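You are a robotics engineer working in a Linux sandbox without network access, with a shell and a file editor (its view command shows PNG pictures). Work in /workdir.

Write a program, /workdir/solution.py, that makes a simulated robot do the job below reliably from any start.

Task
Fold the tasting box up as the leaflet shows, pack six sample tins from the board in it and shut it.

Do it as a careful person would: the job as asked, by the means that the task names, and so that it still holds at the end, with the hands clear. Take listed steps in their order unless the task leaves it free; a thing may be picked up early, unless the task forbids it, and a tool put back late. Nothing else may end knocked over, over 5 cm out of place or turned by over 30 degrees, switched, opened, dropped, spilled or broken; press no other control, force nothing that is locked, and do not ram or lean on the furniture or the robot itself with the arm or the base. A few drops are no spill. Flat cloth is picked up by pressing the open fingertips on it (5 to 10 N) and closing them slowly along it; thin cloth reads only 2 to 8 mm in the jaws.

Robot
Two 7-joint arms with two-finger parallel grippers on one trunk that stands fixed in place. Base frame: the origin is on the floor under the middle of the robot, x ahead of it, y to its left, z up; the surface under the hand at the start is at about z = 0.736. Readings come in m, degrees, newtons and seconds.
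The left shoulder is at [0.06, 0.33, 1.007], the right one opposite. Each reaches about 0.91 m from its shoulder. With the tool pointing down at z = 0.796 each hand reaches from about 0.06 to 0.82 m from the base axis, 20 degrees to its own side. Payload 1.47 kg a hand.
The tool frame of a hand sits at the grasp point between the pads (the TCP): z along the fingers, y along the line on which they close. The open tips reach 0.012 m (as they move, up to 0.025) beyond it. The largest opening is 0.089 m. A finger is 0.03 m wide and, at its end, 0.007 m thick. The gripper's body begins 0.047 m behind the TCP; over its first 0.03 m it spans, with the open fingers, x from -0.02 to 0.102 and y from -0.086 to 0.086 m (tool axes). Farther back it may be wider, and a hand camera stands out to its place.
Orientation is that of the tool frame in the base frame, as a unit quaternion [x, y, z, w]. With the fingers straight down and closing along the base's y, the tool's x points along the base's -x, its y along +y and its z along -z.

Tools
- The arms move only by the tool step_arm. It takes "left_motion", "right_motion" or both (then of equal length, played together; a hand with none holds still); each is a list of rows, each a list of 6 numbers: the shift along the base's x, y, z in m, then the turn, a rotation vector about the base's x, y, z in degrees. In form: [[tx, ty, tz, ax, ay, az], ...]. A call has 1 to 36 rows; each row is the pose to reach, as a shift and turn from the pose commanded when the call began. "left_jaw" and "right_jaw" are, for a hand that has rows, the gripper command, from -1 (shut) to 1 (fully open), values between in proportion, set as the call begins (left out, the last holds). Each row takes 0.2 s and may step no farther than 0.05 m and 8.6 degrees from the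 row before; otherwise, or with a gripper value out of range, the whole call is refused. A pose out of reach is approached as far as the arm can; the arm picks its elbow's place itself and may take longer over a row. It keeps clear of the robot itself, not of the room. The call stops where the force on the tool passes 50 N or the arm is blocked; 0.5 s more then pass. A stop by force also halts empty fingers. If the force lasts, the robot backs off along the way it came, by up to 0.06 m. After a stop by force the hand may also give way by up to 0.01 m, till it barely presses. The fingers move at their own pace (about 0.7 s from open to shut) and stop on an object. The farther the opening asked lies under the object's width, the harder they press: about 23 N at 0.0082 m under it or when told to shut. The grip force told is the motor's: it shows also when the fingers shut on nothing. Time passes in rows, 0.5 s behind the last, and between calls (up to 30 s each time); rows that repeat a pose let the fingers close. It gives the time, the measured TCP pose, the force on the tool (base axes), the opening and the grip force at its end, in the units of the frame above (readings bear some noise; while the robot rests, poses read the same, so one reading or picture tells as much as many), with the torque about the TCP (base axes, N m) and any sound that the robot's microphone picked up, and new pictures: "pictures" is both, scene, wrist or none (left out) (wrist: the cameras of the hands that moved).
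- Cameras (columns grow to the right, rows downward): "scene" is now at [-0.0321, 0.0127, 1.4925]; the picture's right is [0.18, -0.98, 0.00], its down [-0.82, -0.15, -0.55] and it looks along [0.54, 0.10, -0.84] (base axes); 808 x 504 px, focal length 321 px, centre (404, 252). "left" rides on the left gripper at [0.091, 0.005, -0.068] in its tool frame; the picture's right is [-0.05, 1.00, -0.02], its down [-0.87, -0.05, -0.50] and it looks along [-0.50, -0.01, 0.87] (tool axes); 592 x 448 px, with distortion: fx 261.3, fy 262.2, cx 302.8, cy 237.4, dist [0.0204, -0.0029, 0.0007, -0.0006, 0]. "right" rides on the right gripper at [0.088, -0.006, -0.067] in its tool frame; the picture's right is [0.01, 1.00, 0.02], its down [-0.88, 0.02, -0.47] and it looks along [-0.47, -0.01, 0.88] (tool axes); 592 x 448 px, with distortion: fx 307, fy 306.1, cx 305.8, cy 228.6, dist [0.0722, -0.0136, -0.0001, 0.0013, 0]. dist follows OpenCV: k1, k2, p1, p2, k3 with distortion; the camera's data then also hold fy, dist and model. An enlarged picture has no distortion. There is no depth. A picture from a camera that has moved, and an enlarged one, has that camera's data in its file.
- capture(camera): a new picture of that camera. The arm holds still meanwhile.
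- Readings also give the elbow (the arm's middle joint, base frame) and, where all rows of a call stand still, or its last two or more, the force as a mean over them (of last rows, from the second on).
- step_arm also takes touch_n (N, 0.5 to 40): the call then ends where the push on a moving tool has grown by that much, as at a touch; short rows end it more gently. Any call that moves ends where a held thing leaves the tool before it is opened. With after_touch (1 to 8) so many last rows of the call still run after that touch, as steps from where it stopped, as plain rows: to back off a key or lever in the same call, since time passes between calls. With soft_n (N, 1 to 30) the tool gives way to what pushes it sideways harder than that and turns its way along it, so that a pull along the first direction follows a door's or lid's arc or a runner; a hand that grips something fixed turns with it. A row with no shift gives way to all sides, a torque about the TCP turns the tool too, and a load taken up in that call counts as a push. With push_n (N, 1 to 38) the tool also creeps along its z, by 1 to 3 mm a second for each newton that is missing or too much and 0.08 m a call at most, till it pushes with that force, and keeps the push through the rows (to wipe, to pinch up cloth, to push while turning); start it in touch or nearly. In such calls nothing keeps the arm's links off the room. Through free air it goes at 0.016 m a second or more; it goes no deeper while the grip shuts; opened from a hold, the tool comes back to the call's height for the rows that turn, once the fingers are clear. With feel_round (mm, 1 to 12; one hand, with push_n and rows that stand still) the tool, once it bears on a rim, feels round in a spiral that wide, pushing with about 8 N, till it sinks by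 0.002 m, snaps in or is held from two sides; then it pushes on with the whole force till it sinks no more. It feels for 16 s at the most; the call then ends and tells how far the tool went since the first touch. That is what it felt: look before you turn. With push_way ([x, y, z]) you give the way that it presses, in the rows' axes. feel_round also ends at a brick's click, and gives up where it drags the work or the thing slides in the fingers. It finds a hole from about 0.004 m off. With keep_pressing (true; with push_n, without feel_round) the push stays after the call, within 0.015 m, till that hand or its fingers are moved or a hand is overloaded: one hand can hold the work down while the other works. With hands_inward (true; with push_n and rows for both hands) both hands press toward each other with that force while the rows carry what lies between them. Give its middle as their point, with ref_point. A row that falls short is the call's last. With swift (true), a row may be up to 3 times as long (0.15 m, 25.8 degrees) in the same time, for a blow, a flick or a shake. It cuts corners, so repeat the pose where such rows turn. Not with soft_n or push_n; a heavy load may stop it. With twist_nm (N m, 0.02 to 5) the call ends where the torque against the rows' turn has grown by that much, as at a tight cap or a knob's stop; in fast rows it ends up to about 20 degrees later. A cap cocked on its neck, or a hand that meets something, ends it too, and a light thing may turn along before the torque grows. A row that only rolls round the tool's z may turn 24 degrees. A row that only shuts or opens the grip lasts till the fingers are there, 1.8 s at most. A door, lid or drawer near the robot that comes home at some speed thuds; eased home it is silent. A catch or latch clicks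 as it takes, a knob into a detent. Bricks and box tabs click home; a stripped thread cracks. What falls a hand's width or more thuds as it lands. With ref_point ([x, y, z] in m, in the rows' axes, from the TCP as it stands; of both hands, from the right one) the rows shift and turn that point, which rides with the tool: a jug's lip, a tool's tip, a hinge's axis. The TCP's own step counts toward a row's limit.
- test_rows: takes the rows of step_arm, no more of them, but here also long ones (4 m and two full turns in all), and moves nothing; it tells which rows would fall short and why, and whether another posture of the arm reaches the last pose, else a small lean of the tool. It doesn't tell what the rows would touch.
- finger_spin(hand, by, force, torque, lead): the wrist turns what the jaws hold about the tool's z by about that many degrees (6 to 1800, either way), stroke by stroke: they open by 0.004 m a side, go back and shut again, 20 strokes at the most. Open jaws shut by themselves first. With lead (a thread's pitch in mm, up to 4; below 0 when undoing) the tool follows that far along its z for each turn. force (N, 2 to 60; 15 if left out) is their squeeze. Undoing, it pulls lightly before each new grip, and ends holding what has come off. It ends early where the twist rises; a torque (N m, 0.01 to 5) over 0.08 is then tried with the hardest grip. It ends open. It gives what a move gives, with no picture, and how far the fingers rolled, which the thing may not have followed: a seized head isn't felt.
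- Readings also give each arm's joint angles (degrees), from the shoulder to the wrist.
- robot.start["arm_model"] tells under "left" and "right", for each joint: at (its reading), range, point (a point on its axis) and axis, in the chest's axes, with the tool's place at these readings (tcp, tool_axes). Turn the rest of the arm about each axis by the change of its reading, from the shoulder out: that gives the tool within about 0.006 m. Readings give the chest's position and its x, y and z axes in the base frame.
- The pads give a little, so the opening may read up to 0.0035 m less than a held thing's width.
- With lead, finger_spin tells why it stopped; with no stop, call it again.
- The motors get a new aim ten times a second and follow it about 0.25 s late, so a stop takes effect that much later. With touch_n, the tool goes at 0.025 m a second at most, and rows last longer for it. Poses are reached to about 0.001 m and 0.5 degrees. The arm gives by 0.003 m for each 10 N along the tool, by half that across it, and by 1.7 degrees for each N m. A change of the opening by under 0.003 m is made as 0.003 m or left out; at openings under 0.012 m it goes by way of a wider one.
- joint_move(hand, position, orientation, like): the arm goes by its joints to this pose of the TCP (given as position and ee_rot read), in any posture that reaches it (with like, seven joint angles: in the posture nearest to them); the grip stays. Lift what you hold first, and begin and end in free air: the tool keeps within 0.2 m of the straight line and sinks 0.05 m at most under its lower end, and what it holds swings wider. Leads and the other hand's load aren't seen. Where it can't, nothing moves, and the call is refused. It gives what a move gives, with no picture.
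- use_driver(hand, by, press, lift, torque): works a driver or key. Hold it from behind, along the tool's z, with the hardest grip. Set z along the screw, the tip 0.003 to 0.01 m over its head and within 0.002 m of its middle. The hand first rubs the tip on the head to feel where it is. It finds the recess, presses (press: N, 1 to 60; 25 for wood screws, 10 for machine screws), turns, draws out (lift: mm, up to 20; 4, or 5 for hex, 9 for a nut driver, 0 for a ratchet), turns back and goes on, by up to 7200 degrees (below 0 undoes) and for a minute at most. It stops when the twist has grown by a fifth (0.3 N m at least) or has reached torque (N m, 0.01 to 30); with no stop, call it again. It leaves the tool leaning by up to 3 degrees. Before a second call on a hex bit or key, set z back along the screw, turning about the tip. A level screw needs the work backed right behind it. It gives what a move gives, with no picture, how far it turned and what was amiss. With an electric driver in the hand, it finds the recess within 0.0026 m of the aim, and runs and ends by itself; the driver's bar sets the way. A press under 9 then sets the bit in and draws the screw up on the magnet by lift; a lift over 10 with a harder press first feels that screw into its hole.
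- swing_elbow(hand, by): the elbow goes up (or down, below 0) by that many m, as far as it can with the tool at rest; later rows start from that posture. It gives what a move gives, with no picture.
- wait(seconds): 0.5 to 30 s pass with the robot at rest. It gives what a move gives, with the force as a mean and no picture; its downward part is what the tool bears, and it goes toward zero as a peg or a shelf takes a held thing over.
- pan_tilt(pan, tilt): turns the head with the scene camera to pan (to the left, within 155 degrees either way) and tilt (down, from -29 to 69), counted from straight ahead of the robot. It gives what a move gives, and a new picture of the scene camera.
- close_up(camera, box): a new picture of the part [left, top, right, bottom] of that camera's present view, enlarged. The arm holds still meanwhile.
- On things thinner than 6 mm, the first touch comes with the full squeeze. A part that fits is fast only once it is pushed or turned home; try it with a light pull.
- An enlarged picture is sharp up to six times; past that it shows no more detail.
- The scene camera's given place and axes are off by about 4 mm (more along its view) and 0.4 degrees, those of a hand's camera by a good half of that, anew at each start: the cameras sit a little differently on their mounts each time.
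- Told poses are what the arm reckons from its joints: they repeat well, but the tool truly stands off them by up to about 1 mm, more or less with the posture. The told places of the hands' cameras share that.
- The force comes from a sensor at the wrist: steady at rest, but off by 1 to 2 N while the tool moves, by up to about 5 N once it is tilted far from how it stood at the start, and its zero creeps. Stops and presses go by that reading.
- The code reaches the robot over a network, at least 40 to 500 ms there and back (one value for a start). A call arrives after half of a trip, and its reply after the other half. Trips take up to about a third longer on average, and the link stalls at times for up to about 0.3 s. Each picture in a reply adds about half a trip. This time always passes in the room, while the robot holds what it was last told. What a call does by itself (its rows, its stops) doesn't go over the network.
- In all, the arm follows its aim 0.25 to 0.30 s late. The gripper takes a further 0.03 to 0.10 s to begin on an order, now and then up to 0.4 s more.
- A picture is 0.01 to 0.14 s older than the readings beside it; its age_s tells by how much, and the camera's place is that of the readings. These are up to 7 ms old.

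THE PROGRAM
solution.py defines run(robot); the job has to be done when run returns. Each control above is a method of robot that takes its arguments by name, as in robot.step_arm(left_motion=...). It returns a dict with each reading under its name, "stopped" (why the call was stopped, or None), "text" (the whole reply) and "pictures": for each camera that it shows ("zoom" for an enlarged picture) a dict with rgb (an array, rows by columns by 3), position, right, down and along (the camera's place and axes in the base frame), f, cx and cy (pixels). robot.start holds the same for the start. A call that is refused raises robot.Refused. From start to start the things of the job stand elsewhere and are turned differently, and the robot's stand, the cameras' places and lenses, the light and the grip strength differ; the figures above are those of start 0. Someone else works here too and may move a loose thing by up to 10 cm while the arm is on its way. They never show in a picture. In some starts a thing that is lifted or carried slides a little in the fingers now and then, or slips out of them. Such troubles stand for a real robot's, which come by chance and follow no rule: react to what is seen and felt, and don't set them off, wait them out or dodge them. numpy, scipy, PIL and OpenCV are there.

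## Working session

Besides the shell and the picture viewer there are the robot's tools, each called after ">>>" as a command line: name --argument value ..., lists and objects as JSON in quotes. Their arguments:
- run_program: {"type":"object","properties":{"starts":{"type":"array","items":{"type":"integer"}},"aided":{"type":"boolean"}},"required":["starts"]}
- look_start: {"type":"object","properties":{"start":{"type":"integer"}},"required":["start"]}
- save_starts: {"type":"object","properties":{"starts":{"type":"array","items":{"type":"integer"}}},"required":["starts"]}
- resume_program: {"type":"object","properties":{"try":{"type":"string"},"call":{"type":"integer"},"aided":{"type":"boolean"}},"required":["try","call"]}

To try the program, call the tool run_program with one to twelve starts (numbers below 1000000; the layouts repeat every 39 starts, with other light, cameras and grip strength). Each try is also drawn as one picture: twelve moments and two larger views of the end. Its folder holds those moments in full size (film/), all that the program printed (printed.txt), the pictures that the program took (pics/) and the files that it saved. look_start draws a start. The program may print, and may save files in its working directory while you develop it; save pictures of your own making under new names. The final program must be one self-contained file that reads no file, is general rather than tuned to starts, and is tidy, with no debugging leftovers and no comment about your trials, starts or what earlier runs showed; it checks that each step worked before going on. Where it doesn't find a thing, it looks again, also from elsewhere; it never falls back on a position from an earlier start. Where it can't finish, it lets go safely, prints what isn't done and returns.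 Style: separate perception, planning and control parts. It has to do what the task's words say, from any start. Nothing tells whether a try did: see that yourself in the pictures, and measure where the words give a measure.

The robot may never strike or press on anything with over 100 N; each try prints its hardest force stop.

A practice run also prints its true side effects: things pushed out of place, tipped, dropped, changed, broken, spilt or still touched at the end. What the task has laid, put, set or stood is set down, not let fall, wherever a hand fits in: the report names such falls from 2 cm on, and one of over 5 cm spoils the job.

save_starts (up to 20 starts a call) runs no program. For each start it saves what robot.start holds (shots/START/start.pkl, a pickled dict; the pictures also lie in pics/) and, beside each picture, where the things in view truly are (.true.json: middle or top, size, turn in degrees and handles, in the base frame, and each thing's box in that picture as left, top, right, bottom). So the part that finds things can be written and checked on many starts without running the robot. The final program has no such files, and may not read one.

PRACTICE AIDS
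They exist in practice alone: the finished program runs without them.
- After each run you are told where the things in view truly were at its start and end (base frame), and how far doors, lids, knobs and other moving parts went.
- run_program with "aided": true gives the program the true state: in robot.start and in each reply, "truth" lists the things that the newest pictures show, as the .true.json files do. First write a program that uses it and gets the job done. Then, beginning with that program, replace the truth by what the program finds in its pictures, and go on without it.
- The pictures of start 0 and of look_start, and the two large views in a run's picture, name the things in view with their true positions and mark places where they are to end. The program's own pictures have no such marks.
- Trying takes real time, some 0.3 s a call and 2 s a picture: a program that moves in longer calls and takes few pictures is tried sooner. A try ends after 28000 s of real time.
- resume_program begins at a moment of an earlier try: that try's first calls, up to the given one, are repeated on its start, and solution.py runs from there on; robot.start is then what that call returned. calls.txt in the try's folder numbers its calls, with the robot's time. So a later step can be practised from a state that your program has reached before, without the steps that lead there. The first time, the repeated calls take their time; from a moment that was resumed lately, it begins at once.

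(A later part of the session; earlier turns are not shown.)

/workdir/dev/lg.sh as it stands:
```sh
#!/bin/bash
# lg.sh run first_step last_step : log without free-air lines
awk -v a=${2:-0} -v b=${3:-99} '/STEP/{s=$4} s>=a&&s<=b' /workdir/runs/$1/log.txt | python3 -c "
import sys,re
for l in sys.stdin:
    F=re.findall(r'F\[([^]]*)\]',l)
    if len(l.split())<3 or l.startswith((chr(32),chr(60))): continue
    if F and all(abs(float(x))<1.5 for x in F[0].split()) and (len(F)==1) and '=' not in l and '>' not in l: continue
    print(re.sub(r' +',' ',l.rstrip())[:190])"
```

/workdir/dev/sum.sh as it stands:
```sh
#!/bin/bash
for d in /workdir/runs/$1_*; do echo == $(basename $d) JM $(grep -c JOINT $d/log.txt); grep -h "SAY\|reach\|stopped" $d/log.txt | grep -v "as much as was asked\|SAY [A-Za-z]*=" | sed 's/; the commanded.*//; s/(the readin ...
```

View /workdir/view/a.png

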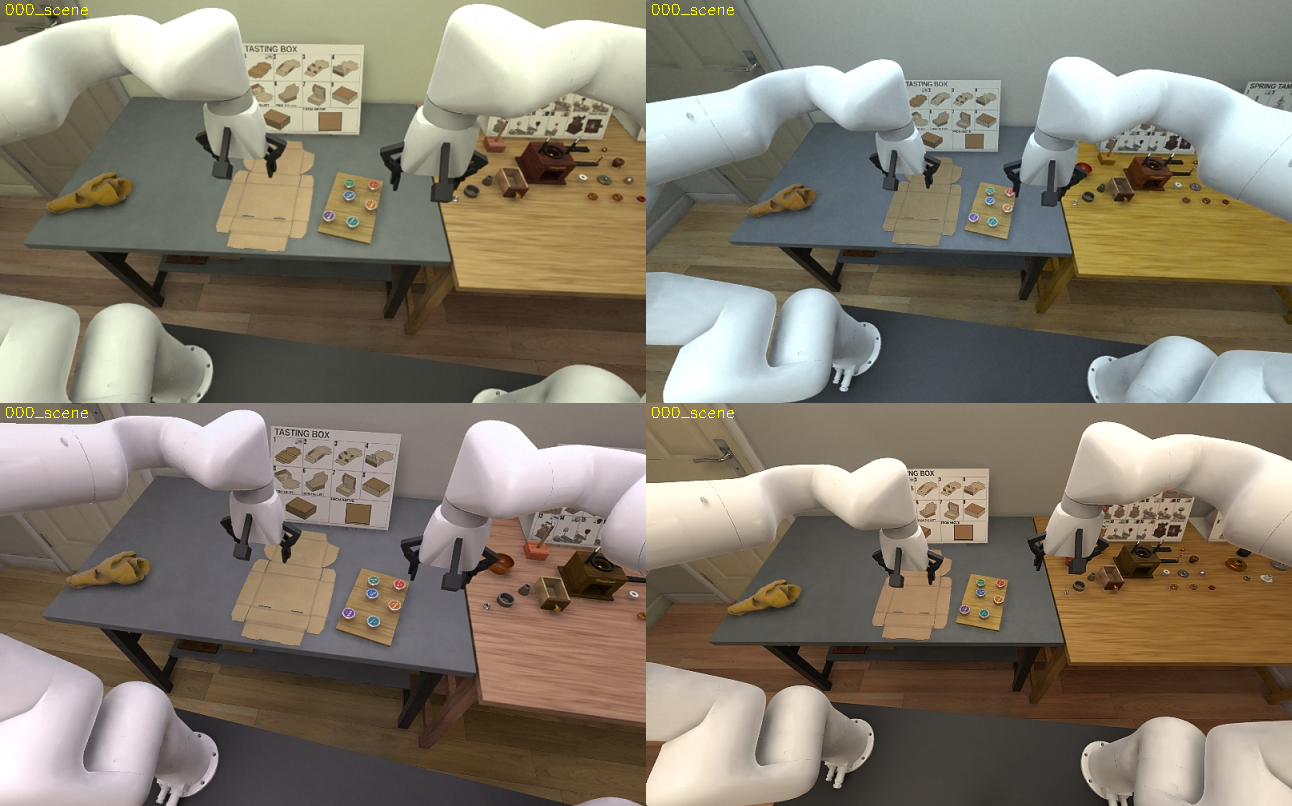

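>>> run_program --starts '[70,50,42,72,60,53,44,45]' --aided true

```text
start 70: the program ran to its end; ended at 427 s after 263 calls; force stops 0; side effects: taster is still touched; picture: runs/066_start70/film.png
truly, at the start (base frame, m): tasting box middle [0.554, 0.264, 0.746], turned -88.0 degrees; sample tin middle [0.504, 0.068, 0.764], turned 163.0 degrees; tasting box inside top [0.556, 0.264, 0.747], turned -88.0 degrees; sample tin middle [0.588, 0.015, 0.764], turned 140.0 degrees; sample tin middle [0.641, -0.058, 0.764], turned -13.0 degrees; sample tin middle [0.56, -0.052, 0.764], turned 152.0 degrees; sample tin middle [0.639, 0.018, 0.764], turned -82.0 degrees; sample tin middle [0.492, -0.001, 0.764], turned -28.0 degrees; tasting box inner wall middle [0.407, 0.259, 0.746], turned to 0.0 degrees (shut 90.0, open 0.0); tasting box wall top middle [0.434, 0.26, 0.746], turned to -0.0 degrees (shut 90.0, open 0.0); tasting box front wall middle [0.461, 0.261, 0.746], turned to -0.0 degrees (shut 90.0, open 0.0); tasting box right front ear middle [0.463, 0.15, 0.746], turned to -0.0 degrees (shut 90.0, open 0.0); tasting box left front ear middle [0.455, 0.371, 0.746], turned to -0.0 degrees (shut 90.0, open 0.0); tasting box right side middle [0.558, 0.154, 0.746], turned to 0.0 degrees (shut 90.0, open 0.0); tasting box left side middle [0.55, 0.375, 0.746], turned to 0.0 degrees (shut 90.0, open 0.0); board middle [0.569, 0.003, 0.749], turned -98.0 degrees
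truly, at the end (base frame, m): tasting box middle [0.493, 0.308, 0.746], turned -25.0 degrees; sample tin middle [0.504, 0.068, 0.764], turned 163.0 degrees; tasting box inside top [0.494, 0.309, 0.747], turned -25.0 degrees; sample tin middle [0.641, -0.058, 0.764], turned -13.0 degrees; sample tin middle [0.56, -0.052, 0.764], turned 152.0 degrees; sample tin middle [0.492, -0.001, 0.764], turned -28.0 degrees; tasting box back wall middle [0.532, 0.393, 0.746], turned to 0.0 degrees (shut 90.0, open 0.0); tasting box right back ear middle [0.576, 0.344, 0.771], turned to 86.0 degrees (shut 90.0, open 0.0); tasting box left back ear middle [0.468, 0.395, 0.769], turned to 84.2 degrees (shut 90.0, open 0.0); tasting box right side middle [0.572, 0.271, 0.77], turned to 88.0 degrees (shut 90.0, open 0.0); tasting box left side middle [0.415, 0.344, 0.77], turned to 92.0 degrees (shut 90.0, open 0.0); tasting box right front ear middle [0.517, 0.219, 0.771], turned to 80.3 degrees (shut 90.0, open 0.0); tasting box left front ear middle [0.411, 0.267, 0.769], turned to 78.4 degrees (shut 90.0, open 0.0); tasting box front wall middle [0.454, 0.223, 0.746], turned to -0.0 degrees (shut 90.0, open 0.0); tasting box lid middle [0.569, 0.472, 0.746], turned to -0.0 degrees (shut 90.0, open 0.0); tasting box wall top middle [0.443, 0.198, 0.746], turned to -0.0 degrees (shut 90.0, open 0.0)
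truly, parts that move: tasting box inner wall turns from 90 (shut) to 0 (open) degrees: 0 at the start, 0 to 0 on the way, -0 at the end; tasting box wall top turns from 90 (shut) to 0 (open) degrees: -0 at the start, -0 to -0 on the way, -0 at the end; tasting box front wall turns from 90 (shut) to 0 (open) degrees: -0 at the start, -0 to -0 on the way, -0 at the end; tasting box right front ear turns from 90 (shut) to 0 (open) degrees: -0 at the start, -72.2 to 80.4 on the way, 80.3 at the end; tasting box left front ear turns from 90 (shut) to 0 (open) degrees: -0 at the start, -73.5 to 78.5 on the way, 78.4 at the end; tasting box right side turns from 90 (shut) to 0 (open) degrees: 0 at the start, 0 to 159.1 on the way, 88 at the end; tasting box left side turns from 90 (shut) to 0 (open) degrees: 0 at the start, 0 to 159.5 on the way, 92 at the end; tasting box left back ear turns from 90 (shut) to 0 (open) degrees: 0 at the start, -73.4 to 84.4 on the way, 84.2 at the end
the box is not where it was; trying again
the front wall still lies flat; trying again
the front wall still lies flat; trying again
the front wall still lies flat; trying again
FAIL 8 Failure('the front wall still lies flat')
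in=-0 top=-0 fw=-0 Rfe=80 Lfe=78 Rs=88 Ls=92 Lbe=84 Lw=0 bw=0 Rbe=86 tuck=0 lid=-0 Rw=0

start 50: the program ran to its end; ended at 717 s after 416 calls; force stops 0; side effects: none; picture: runs/066_start50/film.png
truly, at the start (base frame, m): tasting box middle [0.619, 0.048, 0.744], turned 26.0 degrees; sample tin middle [0.663, -0.264, 0.763], turned 117.0 degrees; tasting box inside top [0.618, 0.049, 0.745], turned 26.0 degrees; sample tin middle [0.58, -0.236, 0.763], turned -81.0 degrees; sample tin middle [0.659, -0.194, 0.763], turned -30.0 degrees; sample tin middle [0.483, -0.27, 0.763], turned 139.0 degrees; sample tin middle [0.476, -0.168, 0.763], turned -44.0 degrees; sample tin middle [0.546, -0.175, 0.763], turned 62.0 degrees; tasting box left back ear middle [0.479, 0.082, 0.744], turned to 0.0 degrees (shut 90.0, open 0.0); tasting box left side middle [0.52, -0.001, 0.744], turned to 0.0 degrees (shut 90.0, open 0.0); tasting box left lid wing middle [0.448, 0.169, 0.744], turned to 0.0 degrees (shut 90.0, open 0.0); tasting box back wall middle [0.578, 0.132, 0.744], turned to -0.0 degrees (shut 90.0, open 0.0); tasting box lid middle [0.539, 0.21, 0.744], turned to 0.0 degrees (shut 90.0, open 0.0); tasting box left front ear middle [0.562, -0.086, 0.744], turned to -0.0 degrees (shut 90.0, open 0.0); tasting box lid flap middle [0.502, 0.285, 0.744], turned to 0.0 degrees (shut 90.0, open 0.0); tasting box front wall middle [0.661, -0.036, 0.744], turned to -0.0 degrees (shut 90.0, open 0.0)
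truly, at the end (base frame, m): tasting box middle [0.585, 0.021, 0.744], turned 10.0 degrees; sample tin middle [0.631, 0.058, 0.756], turned 68.0 degrees; tasting box inside top [0.585, 0.023, 0.745], turned 10.0 degrees; sample tin middle [0.53, 0.039, 0.756], turned -29.0 degrees; napkin middle [0.633, 0.566, 0.762], its own corners [[0.633, 0.564, 0.743], [0.665, 0.479, 0.758], [0.697, 0.537, 0.743], [0.567, 0.687, 0.773]], 25% lying open; board middle [0.576, -0.221, 0.748], turned -87.0 degrees; burr spring middle [0.496, -0.582, 0.749], turned -119.0 degrees; ring burr middle [0.473, -0.657, 0.751], turned -67.0 degrees; tasting box wall top middle [0.597, -0.044, 0.792], turned to 84.0 degrees (shut 90.0, open 0.0); cone burr middle [0.596, -0.687, 0.756], turned -84.0 degrees; tasting box left front ear middle [0.541, -0.054, 0.768], turned to 89.6 degrees (shut 90.0, open 0.0); tasting box front wall middle [0.598, -0.047, 0.768], turned to 89.4 degrees (shut 90.0, open 0.0); copper hopper middle [0.697, -0.682, 0.762], turned -149.0 degrees; tasting box inner wall middle [0.597, -0.04, 0.769], turned to 95.1 degrees (shut 90.0, open 0.0); tasting box lid flap middle [0.596, -0.035, 0.773], turned to 87.3 degrees (shut 90.0, open 0.0)
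truly, parts that move: tasting box left back ear turns from 90 (shut) to 0 (open) degrees: 0 at the start, -72.1 to 90 on the way, 89.4 at the end; tasting box left side turns from 90 (shut) to 0 (open) degrees: 0 at the start, 0 to 159 on the way, 89.7 at the end; tasting box left lid wing turns from 90 (shut) to 0 (open) degrees: 0 at the start, 0 to 155.8 on the way, 90.4 at the end; tasting box back wall turns from 90 (shut) to 0 (open) degrees: -0 at the start, -0.1 to 90.5 on the way, 87.3 at the end; tasting box lid turns from 90 (shut) to 0 (open) degrees: 0 at the start, 0 to 92.6 on the way, 92.3 at the end; tasting box left front ear turns from 90 (shut) to 0 (open) degrees: -0 at the start, -72.1 to 93.7 on the way, 89.6 at the end; tasting box lid flap turns from 90 (shut) to 0 (open) degrees: 0 at the start, 0 to 139.4 on the way, 87.3 at the end; tasting box front wall turns from 90 (shut) to 0 (open) degrees: -0 at the start, -0 to 90.7 on the way, 89.4 at the end
done
Lbe=89 Ls=90 Lw=90 bw=87 lid=92 Lfe=90 tuck=87 fw=89 Rw=90 Rs=89 top=84 Rfe=90 Rbe=89 in=95

start 42: the program ran to its end; ended at 742 s after 388 calls; force stops 0; side effects: none; picture: runs/066_start42/film.png
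truly, at the start (base frame, m): tasting box middle [0.473, 0.099, 0.736], turned -62.0 degrees; sample tin middle [0.435, -0.302, 0.755], turned 166.0 degrees; tasting box inside top [0.475, 0.1, 0.738], turned -62.0 degrees; sample tin middle [0.544, -0.258, 0.755], turned 176.0 degrees; sample tin middle [0.45, -0.206, 0.755], turned -122.0 degrees; sample tin middle [0.497, -0.195, 0.755], turned 42.0 degrees; sample tin middle [0.567, -0.199, 0.755], turned -144.0 degrees; sample tin middle [0.62, -0.25, 0.755], turned 50.0 degrees; tasting box right side middle [0.525, 0.002, 0.736], turned to 0.0 degrees (shut 90.0, open 0.0); tasting box right back ear middle [0.607, 0.045, 0.736], turned to 0.0 degrees (shut 90.0, open 0.0); tasting box right front ear middle [0.441, -0.043, 0.736], turned to -0.0 degrees (shut 90.0, open 0.0); tasting box back wall middle [0.556, 0.143, 0.736], turned to -0.0 degrees (shut 90.0, open 0.0); tasting box front wall middle [0.391, 0.056, 0.736], turned to -0.0 degrees (shut 90.0, open 0.0); tasting box wall top middle [0.367, 0.043, 0.736], turned to -0.0 degrees (shut 90.0, open 0.0); tasting box inner wall middle [0.343, 0.03, 0.736], turned to -0.0 degrees (shut 90.0, open 0.0); tasting box right lid wing middle [0.683, 0.097, 0.736], turned to 0.0 degrees (shut 90.0, open 0.0)
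truly, at the end (base frame, m): tasting box middle [0.492, 0.132, 0.736], turned -18.0 degrees; sample tin middle [0.55, 0.143, 0.748], turned -20.0 degrees; tasting box inside top [0.492, 0.134, 0.738], turned -18.0 degrees; sample tin middle [0.452, 0.175, 0.748], turned -127.0 degrees; sample tin middle [0.5, 0.16, 0.748], turned -134.0 degrees; sample tin middle [0.533, 0.093, 0.748], turned 163.0 degrees; sample tin middle [0.435, 0.125, 0.748], turned 37.0 degrees; napkin middle [0.511, 0.57, 0.754], its own corners [[0.511, 0.568, 0.735], [0.551, 0.486, 0.75], [0.578, 0.547, 0.735], [0.433, 0.685, 0.765]], 25% lying open; board middle [0.524, -0.235, 0.739], turned -77.0 degrees; burr spring middle [0.507, -0.537, 0.74], turned -41.0 degrees; ring burr middle [0.556, -0.638, 0.744], turned -61.0 degrees; tasting box left back ear middle [0.455, 0.214, 0.76], turned to 89.4 degrees (shut 90.0, open 0.0); tasting box back wall middle [0.513, 0.199, 0.76], turned to 87.3 degrees (shut 90.0, open 0.0); copper hopper middle [0.725, -0.66, 0.752], turned -114.0 degrees; cone burr middle [0.641, -0.689, 0.75], turned -102.0 degrees; tasting box right back ear middle [0.569, 0.177, 0.76], turned to 89.4 degrees (shut 90.0, open 0.0)
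truly, parts that move: tasting box right side turns from 90 (shut) to 0 (open) degrees: 0 at the start, 0 to 159.8 on the way, 89.7 at the end; tasting box right back ear turns from 90 (shut) to 0 (open) degrees: 0 at the start, -75 to 90 on the way, 89.4 at the end; tasting box right front ear turns from 90 (shut) to 0 (open) degrees: -0 at the start, -75.1 to 93.2 on the way, 89.6 at the end; tasting box back wall turns from 90 (shut) to 0 (open) degrees: -0 at the start, -0.1 to 90.5 on the way, 87.3 at the end; tasting box front wall turns from 90 (shut) to 0 (open) degrees: -0 at the start, -0 to 90.6 on the way, 89.4 at the end; tasting box wall top turns from 90 (shut) to 0 (open) degrees: -0 at the start, -0.1 to 97.1 on the way, 84.9 at the end; tasting box inner wall turns from 90 (shut) to 0 (open) degrees: -0 at the start, -0 to 109.5 on the way, 94.2 at the end; tasting box right lid wing turns from 90 (shut) to 0 (open) degrees: 0 at the start, 0 to 159.6 on the way, 91.5 at the end
done
Rs=90 Rbe=89 Rfe=90 bw=87 fw=89 top=85 in=94 Rw=92 Lw=92 Lbe=89 Ls=90 Lfe=90 tuck=87 lid=92

start 72: the program ran to its end; ended at 437 s after 250 calls; force stops 0; side effects: taster inner is still touched; taster flap is still touched; picture: runs/066_start72/film.png
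truly, at the start (base frame, m): tasting box middle [0.583, 0.244, 0.736], turned -113.0 degrees; sample tin middle [0.551, -0.099, 0.754], turned 96.0 degrees; tasting box inside top [0.585, 0.243, 0.737], turned -113.0 degrees; sample tin middle [0.566, -0.036, 0.754], turned 150.0 degrees; sample tin middle [0.642, -0.058, 0.754], turned 88.0 degrees; sample tin middle [0.484, -0.127, 0.754], turned 58.0 degrees; sample tin middle [0.494, -0.01, 0.754], turned -120.0 degrees; sample tin middle [0.653, -0.141, 0.754], turned -1.0 degrees; tasting box front wall middle [0.497, 0.28, 0.736], turned to -0.0 degrees (shut 90.0, open 0.0); tasting box right front ear middle [0.453, 0.178, 0.736], turned to -0.0 degrees (shut 90.0, open 0.0); tasting box right side middle [0.541, 0.141, 0.736], turned to 0.0 degrees (shut 90.0, open 0.0); tasting box wall top middle [0.472, 0.29, 0.736], turned to -0.0 degrees (shut 90.0, open 0.0); tasting box inner wall middle [0.447, 0.301, 0.736], turned to -0.0 degrees (shut 90.0, open 0.0); tasting box back wall middle [0.669, 0.207, 0.736], turned to -0.0 degrees (shut 90.0, open 0.0); tasting box right back ear middle [0.626, 0.106, 0.736], turned to 0.0 degrees (shut 90.0, open 0.0); tasting box left front ear middle [0.539, 0.382, 0.736], turned to -0.0 degrees (shut 90.0, open 0.0)
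truly, at the end (base frame, m): tasting box middle [0.543, 0.262, 0.736], turned -35.0 degrees; sample tin middle [0.551, -0.099, 0.754], turned 96.0 degrees; tasting box inside top [0.544, 0.264, 0.737], turned -35.0 degrees; sample tin middle [0.566, -0.036, 0.754], turned 150.0 degrees; sample tin middle [0.484, -0.127, 0.754], turned 58.0 degrees; sample tin middle [0.494, -0.01, 0.754], turned -120.0 degrees; tasting box lid flap middle [0.696, 0.479, 0.736], turned to 0.0 degrees (shut 90.0, open 0.0); tasting box inner wall middle [0.458, 0.142, 0.736], turned to 0.1 degrees (shut 90.0, open 0.0); tasting box wall top middle [0.473, 0.164, 0.736], turned to -0.1 degrees (shut 90.0, open 0.0); tasting box front wall middle [0.489, 0.186, 0.736], turned to -0.0 degrees (shut 90.0, open 0.0); tasting box lid middle [0.648, 0.411, 0.736], turned to -0.0 degrees (shut 90.0, open 0.0); tasting box left front ear middle [0.407, 0.251, 0.76], turned to -40.1 degrees (shut 90.0, open 0.0); tasting box right front ear middle [0.579, 0.121, 0.736], turned to 0.0 degrees (shut 90.0, open 0.0); tasting box right lid wing middle [0.731, 0.355, 0.736], turned to 0.0 degrees (shut 90.0, open 0.0); tasting box left lid wing middle [0.568, 0.471, 0.736], turned to 0.0 degrees (shut 90.0, open 0.0); tasting box left side middle [0.473, 0.312, 0.76], turned to 91.4 degrees (shut 90.0, open 0.0)
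truly, parts that move: tasting box front wall turns from 90 (shut) to 0 (open) degrees: -0 at the start, -0 to -0 on the way, -0 at the end; tasting box right front ear turns from 90 (shut) to 0 (open) degrees: -0 at the start, -0 to -0 on the way, 0 at the end; tasting box right side turns from 90 (shut) to 0 (open) degrees: 0 at the start, 0 to 0 on the way, 0 at the end; tasting box wall top turns from 90 (shut) to 0 (open) degrees: -0 at the start, -0.1 to -0 on the way, -0.1 at the end; tasting box inner wall turns from 90 (shut) to 0 (open) degrees: -0 at the start, -0 to 0.1 on the way, 0.1 at the end; tasting box back wall turns from 90 (shut) to 0 (open) degrees: -0 at the start, -0.1 to -0 on the way, 0 at the end; tasting box right back ear turns from 90 (shut) to 0 (open) degrees: 0 at the start, 0 to 0 on the way, 0 at the end; tasting box left front ear turns from 90 (shut) to 0 (open) degrees: -0 at the start, -74.5 to -0 on the way, -40.1 at the end
the left hand cannot reach its place; trying again
the left hand cannot reach its place; trying again
the left hand cannot reach its place; trying again
FAIL 2 Failure('the box did not get to where it can be worked on')
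fw=-0 Rfe=0 Rs=0 top=-0 in=0 bw=0 Rbe=0 Lfe=-40 Ls=92 Lbe=-40 Lw=0 lid=-0 tuck=0 Rw=0

start 60: the program ran to its end; ended at 852 s after 516 calls; force stops 0; side effects: none; picture: runs/066_start60/film.png
truly, at the start (base frame, m): tasting box middle [0.428, 0.338, 0.735], turned -81.0 degrees; sample tin middle [0.613, 0.092, 0.753], turned 163.0 degrees; tasting box inside top [0.43, 0.338, 0.736], turned -81.0 degrees; sample tin middle [0.535, 0.118, 0.753], turned -142.0 degrees; sample tin middle [0.466, -0.024, 0.753], turned -50.0 degrees; sample tin middle [0.549, 0.016, 0.753], turned -27.0 degrees; sample tin middle [0.439, 0.082, 0.753], turned 106.0 degrees; sample tin middle [0.624, 0.006, 0.753], turned 7.0 degrees; tasting box front wall middle [0.336, 0.324, 0.735], turned to -0.0 degrees (shut 90.0, open 0.0); tasting box left side middle [0.411, 0.447, 0.735], turned to -0.0 degrees (shut 90.0, open 0.0); tasting box left front ear middle [0.317, 0.433, 0.735], turned to -0.0 degrees (shut 90.0, open 0.0); tasting box wall top middle [0.309, 0.319, 0.735], turned to -0.0 degrees (shut 90.0, open 0.0); tasting box inner wall middle [0.282, 0.315, 0.735], turned to -0.0 degrees (shut 90.0, open 0.0); tasting box back wall middle [0.52, 0.352, 0.735], turned to -0.0 degrees (shut 90.0, open 0.0); tasting box left back ear middle [0.503, 0.461, 0.735], turned to 0.0 degrees (shut 90.0, open 0.0); board middle [0.534, 0.052, 0.738], turned -82.0 degrees
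truly, at the end (base frame, m): tasting box middle [0.4, 0.232, 0.735], turned -30.0 degrees; sample tin middle [0.459, 0.232, 0.746], turned -50.0 degrees; tasting box inside top [0.401, 0.234, 0.736], turned -30.0 degrees; sample tin middle [0.371, 0.283, 0.746], turned -165.0 degrees; sample tin middle [0.432, 0.187, 0.746], turned -52.0 degrees; sample tin middle [0.344, 0.238, 0.746], turned -74.0 degrees; ring burr middle [0.665, -0.299, 0.743], turned -104.0 degrees; cone burr middle [0.731, -0.329, 0.748], turned -57.0 degrees; burr spring middle [0.72, -0.262, 0.739], turned -121.0 degrees; tasting box back wall middle [0.435, 0.293, 0.759], turned to 87.4 degrees (shut 90.0, open 0.0); tasting box left back ear middle [0.381, 0.319, 0.759], turned to 89.4 degrees (shut 90.0, open 0.0); tasting box right back ear middle [0.484, 0.26, 0.759], turned to 89.4 degrees (shut 90.0, open 0.0); tasting box lid middle [0.403, 0.238, 0.782], turned to 93.0 degrees (shut 90.0, open 0.0); tasting box left lid wing middle [0.331, 0.276, 0.764], turned to 91.2 degrees (shut 90.0, open 0.0); copper hopper middle [0.866, -0.29, 0.751], turned -19.0 degrees; box leaflet middle [0.866, 0.342, 0.866], turned -71.0 degrees
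truly, parts that move: tasting box front wall turns from 90 (shut) to 0 (open) degrees: -0 at the start, -0 to 90.6 on the way, 89.4 at the end; tasting box left side turns from 90 (shut) to 0 (open) degrees: -0 at the start, -0 to 160.1 on the way, 89.6 at the end; tasting box left front ear turns from 90 (shut) to 0 (open) degrees: -0 at the start, -75.7 to 91.8 on the way, 89.6 at the end; tasting box wall top turns from 90 (shut) to 0 (open) degrees: -0 at the start, -0 to 92.3 on the way, 82.8 at the end; tasting box inner wall turns from 90 (shut) to 0 (open) degrees: -0 at the start, -0 to 109.9 on the way, 96.3 at the end; tasting box back wall turns from 90 (shut) to 0 (open) degrees: -0 at the start, -0.1 to 90.5 on the way, 87.4 at the end; tasting box left back ear turns from 90 (shut) to 0 (open) degrees: 0 at the start, -75.6 to 90 on the way, 89.4 at the end; tasting box left lid wing turns from 90 (shut) to 0 (open) degrees: 0 at the start, 0 to 159.3 on the way, 91.2 at the end
the box is not where it was; trying again
the box is not where it was; trying again
the box is not where it was; trying again
done
fw=89 Ls=90 Lfe=90 top=83 in=96 bw=87 Lbe=89 Lw=91 lid=93 tuck=87 Rs=90 Rfe=90 Rbe=89 Rw=90

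start 53: the program ran to its end; ended at 808 s after 466 calls; force stops 0; side effects: none; picture: runs/066_start53/film.png
truly, at the start (base frame, m): tasting box middle [0.518, 0.314, 0.738], turned -84.0 degrees; sample tin middle [0.651, -0.004, 0.757], turned -154.0 degrees; tasting box inside top [0.52, 0.314, 0.74], turned -84.0 degrees; sample tin middle [0.489, -0.025, 0.757], turned -74.0 degrees; sample tin middle [0.555, -0.004, 0.757], turned -29.0 degrees; sample tin middle [0.616, 0.084, 0.757], turned 39.0 degrees; sample tin middle [0.603, -0.044, 0.757], turned -8.0 degrees; sample tin middle [0.576, -0.099, 0.757], turned 0.0 degrees; tasting box front wall middle [0.425, 0.304, 0.738], turned to -0.0 degrees (shut 90.0, open 0.0); tasting box wall top middle [0.398, 0.302, 0.738], turned to -0.0 degrees (shut 90.0, open 0.0); tasting box inner wall middle [0.371, 0.299, 0.738], turned to 0.0 degrees (shut 90.0, open 0.0); tasting box left front ear middle [0.413, 0.414, 0.738], turned to -0.0 degrees (shut 90.0, open 0.0); tasting box right front ear middle [0.435, 0.194, 0.738], turned to -0.0 degrees (shut 90.0, open 0.0); tasting box left side middle [0.507, 0.424, 0.738], turned to 0.0 degrees (shut 90.0, open 0.0); tasting box right side middle [0.529, 0.204, 0.738], turned to 0.0 degrees (shut 90.0, open 0.0); tasting box back wall middle [0.611, 0.323, 0.738], turned to -0.0 degrees (shut 90.0, open 0.0)
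truly, at the end (base frame, m): tasting box middle [0.473, 0.164, 0.738], turned -5.0 degrees; sample tin middle [0.528, 0.188, 0.751], turned 41.0 degrees; tasting box inside top [0.473, 0.165, 0.74], turned -5.0 degrees; sample tin middle [0.426, 0.195, 0.751], turned -59.0 degrees; sample tin middle [0.476, 0.192, 0.751], turned -134.0 degrees; sample tin middle [0.523, 0.135, 0.751], turned 150.0 degrees; sample tin middle [0.602, -0.159, 0.756], turned -129.0 degrees; sample tin middle [0.422, 0.141, 0.751], turned 0.0 degrees; tasting box lid flap middle [0.488, 0.351, 0.878], turned to 70.7 degrees (shut 90.0, open 0.0); tasting box right lid wing middle [0.566, 0.297, 0.831], turned to 90.9 degrees (shut 90.0, open 0.0); tasting box lid middle [0.485, 0.313, 0.816], turned to 0.5 degrees (shut 90.0, open 0.0); tasting box left lid wing middle [0.403, 0.31, 0.831], turned to 91.2 degrees (shut 90.0, open 0.0); burr spring middle [0.673, -0.264, 0.743], turned -112.0 degrees; ring burr middle [0.768, -0.388, 0.745], turned -113.0 degrees; cone burr middle [0.818, -0.322, 0.75], turned -98.0 degrees; tasting box back wall middle [0.48, 0.25, 0.755], turned to 43.3 degrees (shut 90.0, open 0.0)
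truly, parts that move: tasting box front wall turns from 90 (shut) to 0 (open) degrees: -0 at the start, -0 to 90.6 on the way, 89.5 at the end; tasting box wall top turns from 90 (shut) to 0 (open) degrees: -0 at the start, -0.1 to 89.2 on the way, 81 at the end; tasting box inner wall turns from 90 (shut) to 0 (open) degrees: 0 at the start, 0 to 110.3 on the way, 98 at the end; tasting box left front ear turns from 90 (shut) to 0 (open) degrees: -0 at the start, -74.4 to 90.5 on the way, 89.6 at the end; tasting box right front ear turns from 90 (shut) to 0 (open) degrees: -0 at the start, -74.5 to 90.6 on the way, 89.6 at the end; tasting box left side turns from 90 (shut) to 0 (open) degrees: 0 at the start, 0 to 159.8 on the way, 89.3 at the end; tasting box right side turns from 90 (shut) to 0 (open) degrees: 0 at the start, 0 to 159.7 on the way, 89.5 at the end; tasting box back wall turns from 90 (shut) to 0 (open) degrees: -0 at the start, -0.1 to 43.4 on the way, 43.3 at the end
the right hand cannot reach its place; trying again
the right hand cannot reach its place; trying again
the right hand cannot reach its place; trying again
FAIL 15 Failure('only 5 tins were found')
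fw=90 top=81 in=98 Lfe=90 Rfe=90 Ls=89 Rs=90 bw=43 Lbe=86 Lw=91 Rbe=86 tuck=71 lid=0 Rw=91

start 44: the program ran to its end; ended at 594 s after 374 calls; force stops 0; side effects: none; picture: runs/066_start44/film.png
truly, at the start (base frame, m): tasting box middle [0.52, 0.067, 0.738], turned -28.0 degrees; sample tin middle [0.447, -0.179, 0.758], turned -130.0 degrees; tasting box inside top [0.521, 0.069, 0.74], turned -28.0 degrees; sample tin middle [0.389, -0.219, 0.758], turned 42.0 degrees; sample tin middle [0.555, -0.154, 0.758], turned -130.0 degrees; sample tin middle [0.463, -0.24, 0.758], turned 112.0 degrees; sample tin middle [0.385, -0.274, 0.758], turned -154.0 degrees; sample tin middle [0.549, -0.269, 0.758], turned 103.0 degrees; board middle [0.474, -0.22, 0.742], turned -82.0 degrees; tasting box left front ear middle [0.378, 0.036, 0.738], turned to -0.0 degrees (shut 90.0, open 0.0); tasting box left side middle [0.423, 0.12, 0.738], turned to 0.0 degrees (shut 90.0, open 0.0); tasting box front wall middle [0.476, -0.015, 0.738], turned to -0.0 degrees (shut 90.0, open 0.0); tasting box wall top middle [0.463, -0.039, 0.738], turned to -0.0 degrees (shut 90.0, open 0.0); tasting box inner wall middle [0.45, -0.063, 0.738], turned to 0.0 degrees (shut 90.0, open 0.0); tasting box left back ear middle [0.467, 0.201, 0.738], turned to 0.0 degrees (shut 90.0, open 0.0); tasting box back wall middle [0.565, 0.149, 0.738], turned to -0.0 degrees (shut 90.0, open 0.0)
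truly, at the end (base frame, m): tasting box middle [0.492, 0.132, 0.738], turned -10.0 degrees; sample tin middle [0.55, 0.152, 0.751], turned -136.0 degrees; tasting box inside top [0.493, 0.134, 0.74], turned -10.0 degrees; sample tin middle [0.448, 0.168, 0.751], turned 106.0 degrees; sample tin middle [0.499, 0.16, 0.751], turned 57.0 degrees; sample tin middle [0.539, 0.098, 0.751], turned 107.0 degrees; sample tin middle [0.439, 0.117, 0.751], turned 99.0 degrees; sample tin middle [0.489, 0.107, 0.751], turned -159.0 degrees; napkin middle [0.481, 0.594, 0.756], its own corners [[0.481, 0.592, 0.737], [0.521, 0.51, 0.752], [0.548, 0.571, 0.737], [0.404, 0.709, 0.768]], 25% lying open; board middle [0.474, -0.22, 0.742], turned -82.0 degrees; burr spring middle [0.553, -0.582, 0.743], turned -116.0 degrees; ring burr middle [0.458, -0.601, 0.746], turned -105.0 degrees; copper hopper middle [0.702, -0.623, 0.754], turned -130.0 degrees; cone burr middle [0.574, -0.655, 0.751], turned -98.0 degrees; tasting box back wall middle [0.504, 0.202, 0.762], turned to 87.3 degrees (shut 90.0, open 0.0); tasting box left back ear middle [0.445, 0.208, 0.762], turned to 89.4 degrees (shut 90.0, open 0.0)
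truly, parts that move: tasting box left front ear turns from 90 (shut) to 0 (open) degrees: -0 at the start, -73.6 to 94.1 on the way, 89.6 at the end; tasting box left side turns from 90 (shut) to 0 (open) degrees: 0 at the start, 0 to 159.6 on the way, 89.3 at the end; tasting box front wall turns from 90 (shut) to 0 (open) degrees: -0 at the start, -0 to 90.8 on the way, 89.4 at the end; tasting box wall top turns from 90 (shut) to 0 (open) degrees: -0 at the start, -0.1 to 96.4 on the way, 86.3 at the end; tasting box inner wall turns from 90 (shut) to 0 (open) degrees: 0 at the start, 0 to 109.4 on the way, 92.8 at the end; tasting box left back ear turns from 90 (shut) to 0 (open) degrees: 0 at the start, -73.5 to 90 on the way, 89.4 at the end; tasting box back wall turns from 90 (shut) to 0 (open) degrees: -0 at the start, -0.1 to 90.5 on the way, 87.3 at the end; tasting box left lid wing turns from 90 (shut) to 0 (open) degrees: 0 at the start, 0 to 159 on the way, 89.9 at the end
done
Lfe=90 Ls=89 fw=89 top=86 in=93 Lbe=89 bw=87 Lw=90 tuck=87 Rfe=90 Rs=89 Rbe=89 lid=92 Rw=90

start 45: the program ran to its end; ended at 665 s after 427 calls; force stops 0; side effects: none; picture: runs/066_start45/film.png
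truly, at the start (base frame, m): tasting box middle [0.576, 0.102, 0.736], turned 7.0 degrees; sample tin middle [0.648, -0.167, 0.754], turned -63.0 degrees; tasting box inside top [0.575, 0.104, 0.737], turned 7.0 degrees; sample tin middle [0.578, -0.153, 0.754], turned -27.0 degrees; sample tin middle [0.613, -0.233, 0.754], turned 52.0 degrees; sample tin middle [0.547, -0.2, 0.754], turned 114.0 degrees; sample tin middle [0.478, -0.098, 0.754], turned 118.0 degrees; sample tin middle [0.458, -0.165, 0.754], turned -96.0 degrees; tasting box left side middle [0.466, 0.088, 0.736], turned to 0.0 degrees (shut 90.0, open 0.0); tasting box left back ear middle [0.454, 0.18, 0.736], turned to 0.0 degrees (shut 90.0, open 0.0); tasting box left front ear middle [0.478, -0.006, 0.736], turned to -0.0 degrees (shut 90.0, open 0.0); tasting box back wall middle [0.564, 0.194, 0.736], turned to -0.0 degrees (shut 90.0, open 0.0); tasting box front wall middle [0.588, 0.009, 0.736], turned to -0.0 degrees (shut 90.0, open 0.0); tasting box wall top middle [0.591, -0.018, 0.736], turned to -0.0 degrees (shut 90.0, open 0.0); tasting box left lid wing middle [0.453, 0.272, 0.736], turned to 0.0 degrees (shut 90.0, open 0.0); tasting box inner wall middle [0.594, -0.045, 0.736], turned to 0.0 degrees (shut 90.0, open 0.0)
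truly, at the end (base frame, m): tasting box middle [0.512, 0.09, 0.736], turned -9.0 degrees; sample tin middle [0.571, 0.11, 0.747], turned 137.0 degrees; tasting box inside top [0.513, 0.091, 0.737], turned -9.0 degrees; sample tin middle [0.471, 0.123, 0.747], turned -108.0 degrees; burr spring middle [0.571, -0.482, 0.74], turned -137.0 degrees; napkin middle [0.611, 0.641, 0.753], its own corners [[0.611, 0.638, 0.735], [0.645, 0.554, 0.749], [0.676, 0.612, 0.735], [0.543, 0.761, 0.765]], 25% lying open; copper hopper middle [0.692, -0.511, 0.751], turned -150.0 degrees; ring burr middle [0.583, -0.548, 0.743], turned -106.0 degrees; board middle [0.569, -0.171, 0.739], turned -117.0 degrees; cone burr middle [0.642, -0.591, 0.749], turned -62.0 degrees
truly, parts that move: tasting box left side turns from 90 (shut) to 0 (open) degrees: 0 at the start, 0 to 159.4 on the way, 88.9 at the end; tasting box left back ear turns from 90 (shut) to 0 (open) degrees: 0 at the start, -73.3 to 90 on the way, 89.4 at the end; tasting box left front ear turns from 90 (shut) to 0 (open) degrees: -0 at the start, -73.4 to 90.9 on the way, 89.6 at the end; tasting box back wall turns from 90 (shut) to 0 (open) degrees: -0 at the start, -0.1 to 90.5 on the way, 87.3 at the end; tasting box front wall turns from 90 (shut) to 0 (open) degrees: -0 at the start, -0 to 90.6 on the way, 89.5 at the end; tasting box wall top turns from 90 (shut) to 0 (open) degrees: -0 at the start, -0.1 to 85.4 on the way, 80.8 at the end; tasting box left lid wing turns from 90 (shut) to 0 (open) degrees: 0 at the start, 0 to 157.4 on the way, 90.2 at the end; tasting box inner wall turns from 90 (shut) to 0 (open) degrees: 0 at the start, 0 to 108.9 on the way, 98.2 at the end
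done
Ls=89 Lbe=89 Lfe=90 bw=87 fw=90 top=81 Lw=90 in=98 tuck=87 lid=92 Rw=90 Rs=89 Rbe=89 Rfe=90
```

```bash
cd /workdir; dev/sum.sh 065
```

```text
== 065_* JMgrep: /workdir/runs/065_*/log.txt: No such file or directory
grep: /workdir/runs/065_*/log.txt: No such file or directory
```

```bash
cd /workdir && dev/sum.sh 066
```

```text
== 066_start42 JM 1
387 741s SAY done 
== 066_start44 JM 1
373 593s SAY done 
== 066_start45 JM 1
426 665s SAY done 
== 066_start50 JM 1
415 716s SAY done 
== 066_start53 JM 2
301 547s R[29.4 -50.7 64.1] F[0.0 -0.1 -0.3] g0 > stopped in row 6 (right hand): the held thing left the tool
356 629s R[27.3 -84.6 95.9] F[-0.3 -0.7 -0.3] g56 > right hand out of reach, : row 12 (row 12: the arm is stretched; short by 0.01 m and 0.0 degrees) 
357 630s R[26.0 -83.7 111.4] F[-0.2 -0.5 -0.3] g56 > right hand out of reach, : row 1 (row 1: the arm is stretched; short by 0.015 m and 0.0 degrees) 
358 631s R[24.6 -82.6 121.0] F[-0.2 -0.4 -0.1] g56 > right hand out of reach, : row 1 (row 1: the arm is stretched; short by 0.011 m and 0.0 degrees) 
361 640s SAY the right hand cannot reach its place; trying again 
414 726s SAY the right hand cannot reach its place; trying again 
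452 788s SAY the right hand cannot reach its place; trying again 
465 806s SAY FAIL 15 Failure('only 5 tins were found') 
== 066_start60 JM 2
352 592s SAY the box is not where it was; trying again 
375 626s SAY the box is not where it was; trying again 
398 662s SAY the box is not where it was; trying again 
515 852s SAY done 
== 066_start70 JM 1
52 74s SAY the box is not where it was; trying again 
202 326s SAY the front wall still lies flat; trying again 
222 358s SAY the front wall still lies flat; trying again 
242 391s SAY the front wall still lies flat; trying again 
262 426s SAY FAIL 8 Failure('the front wall still lies flat') 
== 066_start72 JM 1
80 131s L[328.8 -35.5 141.1] F[0.5 -0.4 -0.2] g89 > left hand out of reach, : row 1 (row 1: the arm is stretched; short by 0.012 m and 0.0 degrees) 
83 136s L[331.8 -26.4 139.9] F[0.5 0.3 -0.2] g0 > left hand out of reach, : row 6 (row 6: the arm is stretched; short by 0.019 m and 2.0 degrees) 
83 136s SAY the left hand cannot reach its place; trying again 
127 220s L[335.4 -39.1 129.5] F[0.5 -0.1 0.1] g35 > left hand out of reach, : row 10 (row 10: the arm is stretched; short by 0.005 m and 1.0 degrees) 
130 228s SAY the left hand cannot reach its place; trying again 
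133 233s L[327.2 -9.2 165.1] F[0.3 -0.2 0.3] g0 > left hand out of reach, : row 1 (row 1: joint 4 at its end ; short by 0.01 m and 1.0 degrees) 
134 234s L[326.7 -7.1 165.2] F[0.5 0.1 0.2] g0 > left hand out of reach, : row 1 (row 1: joint 4 at its end ; short by 0.051 m and 5.0 degrees) 
135 236s L[325.8 -6.2 166.1] F[0.6 -0.0 0.1] g0 > left hand out of reach, : row 1 (row 1: joint 4 at its end ; short by 0.046 m and 5.0 degrees) 
165 289s SAY the left hand cannot reach its place; trying again 
249 437s SAY FAIL 2 Failure('the box did not get to where it can be worked on') 
```

```bash
cd /workdir && dev/lg.sh 066_start70 8 8 | head -24 | cut -c1-150; dev/lg.sh 066_start70 1 1 | grep "fit\|SAY" | cut -c1-100;  echo; dev/lg.sh 066_start72 0 2 | grep "fit\|SAY\|STEP" | cut -c1-100 | awk '$4!=p{print} {p=$4}' | head -50
```

```text
194 310s STEP 8 fold_front_wall
197 314s fit [499.4 295.3 65.5] q0.98 err[-2.6 -11.7 1.5 0.5]
202 326s angle {'front wall': 0, 'rim': 0, 'inner wall': 0}
202 326s SAY the front wall still lies flat; trying again
203 327s L[37.6 6.2 88.2] F[-0.3 -0.9 -1.6] g0
209 334s fit [495.0 296.1 65.4] q0.84 err[-3.0 -10.9 1.5 0.4]
211 340s L[41.1 1.3 86.2] F[-0.1 -1.5 -1.5] g0
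212 340s fit [495.2 295.6 65.5] q0.92 err[-2.8 -11.4 1.5 0.5]
214 344s L[40.1 -0.7 2.6] F[-2.6 0.0 29.9] g0
215 344s fit [495.5 295.6 65.4] q0.96 err[-2.5 -11.4 1.5 0.4]
217 346s fit [495.5 295.7 65.4] q0.99 err[-2.5 -11.3 1.5 0.4]
222 358s angle {'front wall': 0, 'rim': 0, 'inner wall': 0}
222 358s SAY the front wall still lies flat; trying again
223 360s L[37.0 4.3 87.9] F[-0.2 -1.7 -1.5] g0
229 367s fit [492.3 296.5 65.4] q0.84 err[-2.7 -10.5 1.5 0.4]
231 372s L[39.5 -1.1 85.7] F[0.0 -1.5 -1.0] g0
232 372s fit [492.5 295.9 65.4] q0.88 err[-2.5 -11.1 1.5 0.4]
233 375s L[40.3 0.6 5.9] F[-0.2 -1.3 -1.5] g0
234 377s L[40.7 0.3 2.9] F[-2.4 -0.5 30.8] g0
235 377s fit [492.7 296.1 65.4] q0.95 err[-2.3 -10.9 1.5 0.4]
237 379s fit [492.7 296.0 65.4] q1.00 err[-3.3 -11.0 1.5 0.4]
242 391s angle {'front wall': 0, 'rim': 0, 'inner wall': 0}
242 391s SAY the front wall still lies flat; trying again
243 393s L[38.1 6.7 88.6] F[-0.3 -1.1 -1.5] g0
20 26s fit [545.0 253.8 3.0] q0.33 err[-10.0 -11.2 1.5 1.0]
21 26s fit [539.8 251.8 2.7] q0.62 err[-15.2 -13.2 1.5 0.7]
22 26s fit [539.4 252.1 2.6] q0.39 err[-15.6 -12.9 1.5 0.6]
23 26s fit [539.4 252.1 2.6] q0.41 err[-15.6 -12.9 1.5 0.6]
24 26s fit [539.2 252.4 2.9] q0.42 err[-15.8 -12.6 1.5 0.9]
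27 36s fit [545.6 255.9 2.1] q0.72 err[-9.4 -9.1 1.5 0.1]
45 65s fit [485.0 309.2 58.8] q0.62 err[-15.0 -16.8 1.5 -0.2]
46 65s fit [485.0 309.3 58.8] q0.62 err[-15.0 -16.7 1.5 -0.2]
47 65s fit [483.8 308.6 59.4] q0.39 err[-16.2 -17.4 1.5 0.4]
48 65s fit [483.8 308.6 59.4] q0.42 err[-16.2 -17.4 1.5 0.4]
49 65s fit [483.8 308.6 59.4] q0.41 err[-16.2 -17.4 1.5 0.4]
52 74s fit [486.5 310.9 59.7] q0.54 err[-13.5 -15.1 1.5 0.7]
52 74s SAY the box is not where it was; trying again
60 84s fit [483.9 308.6 59.3] q0.61 err[-16.1 -17.4 1.5 0.3]
61 84s fit [485.0 309.3 58.8] q0.62 err[-15.0 -16.7 1.5 -0.2]
62 84s fit [483.8 308.6 59.4] q0.40 err[-16.2 -17.4 1.5 0.4]
63 84s fit [483.8 308.6 59.4] q0.42 err[-16.2 -17.4 1.5 0.4]
64 84s fit [483.8 308.6 59.4] q0.41 err[-16.2 -17.4 1.5 0.4]
67 92s fit [488.6 308.0 60.7] q0.73 err[-11.4 -18.0 1.5 1.7]
80 109s fit [486.7 288.8 66.2] q0.63 err[-14.3 -18.2 1.5 0.2]
81 109s fit [487.9 290.3 65.6] q0.60 err[-13.1 -16.7 1.5 -0.4]
82 109s fit [486.7 288.8 66.2] q0.49 err[-14.3 -18.2 1.5 0.2]
83 109s fit [486.7 288.8 66.2] q0.45 err[-14.3 -18.2 1.5 0.2]
84 109s fit [486.7 288.8 66.2] q0.44 err[-14.3 -18.2 1.5 0.2]
100 132s fit [486.6 289.4 66.1] q0.67 err[-14.4 -17.6 1.5 0.1]
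100 132s fit [486.2 288.9 66.1] q0.64 err[-14.8 -18.1 1.5 0.1]
100 132s fit [493.9 286.9 65.7] q0.42 err[-7.1 -20.1 1.5 -0.3]
100 132s fit [491.5 286.9 65.6] q0.33 err[-9.5 -20.1 1.5 -0.4]
100 132s fit [492.1 286.4 65.7] q0.41 err[-8.9 -20.6 1.5 -0.3]
100 132s fit [492.5 286.4 65.2] q0.43 err[-8.5 -20.6 1.5 -0.8]

5 7s fit [567.4 240.1 -23.3] q0.55 err[-15.6 -3.9 4.0 -0.3]
6 7s fit [565.7 237.5 -22.3] q0.55 err[-17.3 -6.5 4.0 0.7]
7 7s fit [566.9 239.8 -23.5] q0.42 err[-16.1 -4.2 4.0 -0.5]
8 7s fit [565.9 238.4 -23.1] q0.34 err[-17.1 -5.6 4.0 -0.1]
11 16s fit [573.0 233.5 -22.8] q0.79 err[-10.0 -10.5 4.0 0.2]
15 23s fit [574.4 233.4 -23.0] q0.85 err[-10.6 -11.6 4.0 -0.0]
15 23s STEP 1 calibrate
20 30s fit [571.0 239.7 -23.0] q0.59 err[-13.0 -4.3 0.7 0.0]
21 30s fit [570.4 238.5 -22.4] q0.70 err[-13.6 -5.5 0.7 0.6]
22 30s fit [571.1 240.1 -23.2] q0.43 err[-12.9 -3.9 0.7 -0.2]
23 30s fit [570.9 239.9 -23.1] q0.41 err[-13.1 -4.1 0.7 -0.1]
27 41s fit [575.0 235.7 -22.8] q0.82 err[-9.0 -8.3 0.7 0.2]
44 67s fit [486.9 247.7 40.8] q0.84 err[-13.1 -9.3 0.7 -0.2]
47 75s fit [487.3 247.3 40.7] q0.81 err[-12.7 -9.7 0.7 -0.3]
63 101s fit [540.4 236.8 59.6] q0.74 err[-12.6 -10.2 0.7 -0.4]
79 128s fit [540.2 236.8 59.6] q0.73 err[-12.8 -10.2 0.7 -0.4]
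79 128s fit [551.0 243.9 59.7] q0.99 err[-2.0 -3.1 0.7 -0.3]
79 128s fit [550.3 243.7 59.8] q0.74 err[-2.7 -3.3 0.7 -0.2]
79 128s fit [549.4 242.2 58.8] q0.65 err[-3.6 -4.8 0.7 -1.2]
79 128s fit [552.5 245.7 59.6] q0.92 err[-0.5 -1.3 0.7 -0.4]
79 128s STEP 2 fold_side 1
83 136s SAY the left hand cannot reach its place; trying again
89 143s fit [552.5 245.9 59.8] q0.99 err[-0.5 -1.1 0.7 -0.2]
92 151s fit [553.8 245.2 60.1] q0.99 err[0.8 -1.8 0.7 0.1]
105 169s fit [544.7 223.4 59.4] q1.00 err[-0.3 -0.6 0.7 0.4]
108 177s fit [545.7 222.7 59.7] q0.98 err[0.7 -1.3 0.7 0.7]
111 182s fit [547.8 224.7 59.8] q0.99 err[0.8 -1.3 0.7 0.8]
113 187s fit [548.1 225.0 59.8] q1.00 err[1.1 -1.0 0.7 0.8]
119 199s fit [550.5 225.2 59.8] q1.00 err[0.5 -0.8 0.7 0.8]
130 228s SAY the left hand cannot reach its place; trying again
144 248s fit [546.9 222.4 59.4] q0.99 err[-0.1 -1.6 0.7 0.4]
147 256s fit [547.3 222.1 59.5] q1.00 err[0.3 -1.9 0.7 0.5]
161 278s fit [546.3 245.8 59.4] q0.99 err[0.3 -1.2 0.7 0.4]
165 289s SAY the left hand cannot reach its place; trying again
169 293s fit [546.3 245.9 59.4] q0.99 err[0.3 -1.1 0.7 0.4]
172 302s fit [546.7 245.4 59.5] q1.00 err[0.7 -1.6 0.7 0.5]
186 324s fit [541.6 258.8 55.2] q1.00 err[-0.4 -1.2 0.7 0.2]
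189 332s fit [541.9 258.3 55.3] q1.00 err[-0.1 -1.7 0.7 0.3]
206 359s fit [561.6 220.9 58.0] q0.98 err[0.6 -1.1 0.7 0.0]
209 366s fit [561.9 220.6 58.0] q1.00 err[0.9 -1.4 0.7 0.0]
222 386s fit [553.7 237.7 63.4] q0.99 err[0.7 -1.3 0.7 0.4]
225 394s fit [553.9 237.5 63.4] q0.98 err[0.9 -1.5 0.7 0.4]
239 416s fit [547.3 245.3 60.2] q0.99 err[0.3 -1.7 0.7 0.2]
242 424s fit [547.7 245.0 60.2] q1.00 err[0.7 -2.0 0.7 0.2]
249 437s SAY FAIL 2 Failure('the box did not get to where it can be worked on')
249 437s SAY fw=-0 Rfe=0 Rs=0 top=-0 in=0 bw=0 Rbe=0 Lfe=-40 Ls=92 Lbe=-40 Lw=0 lid=-0 tuck=0 Rw=0
```

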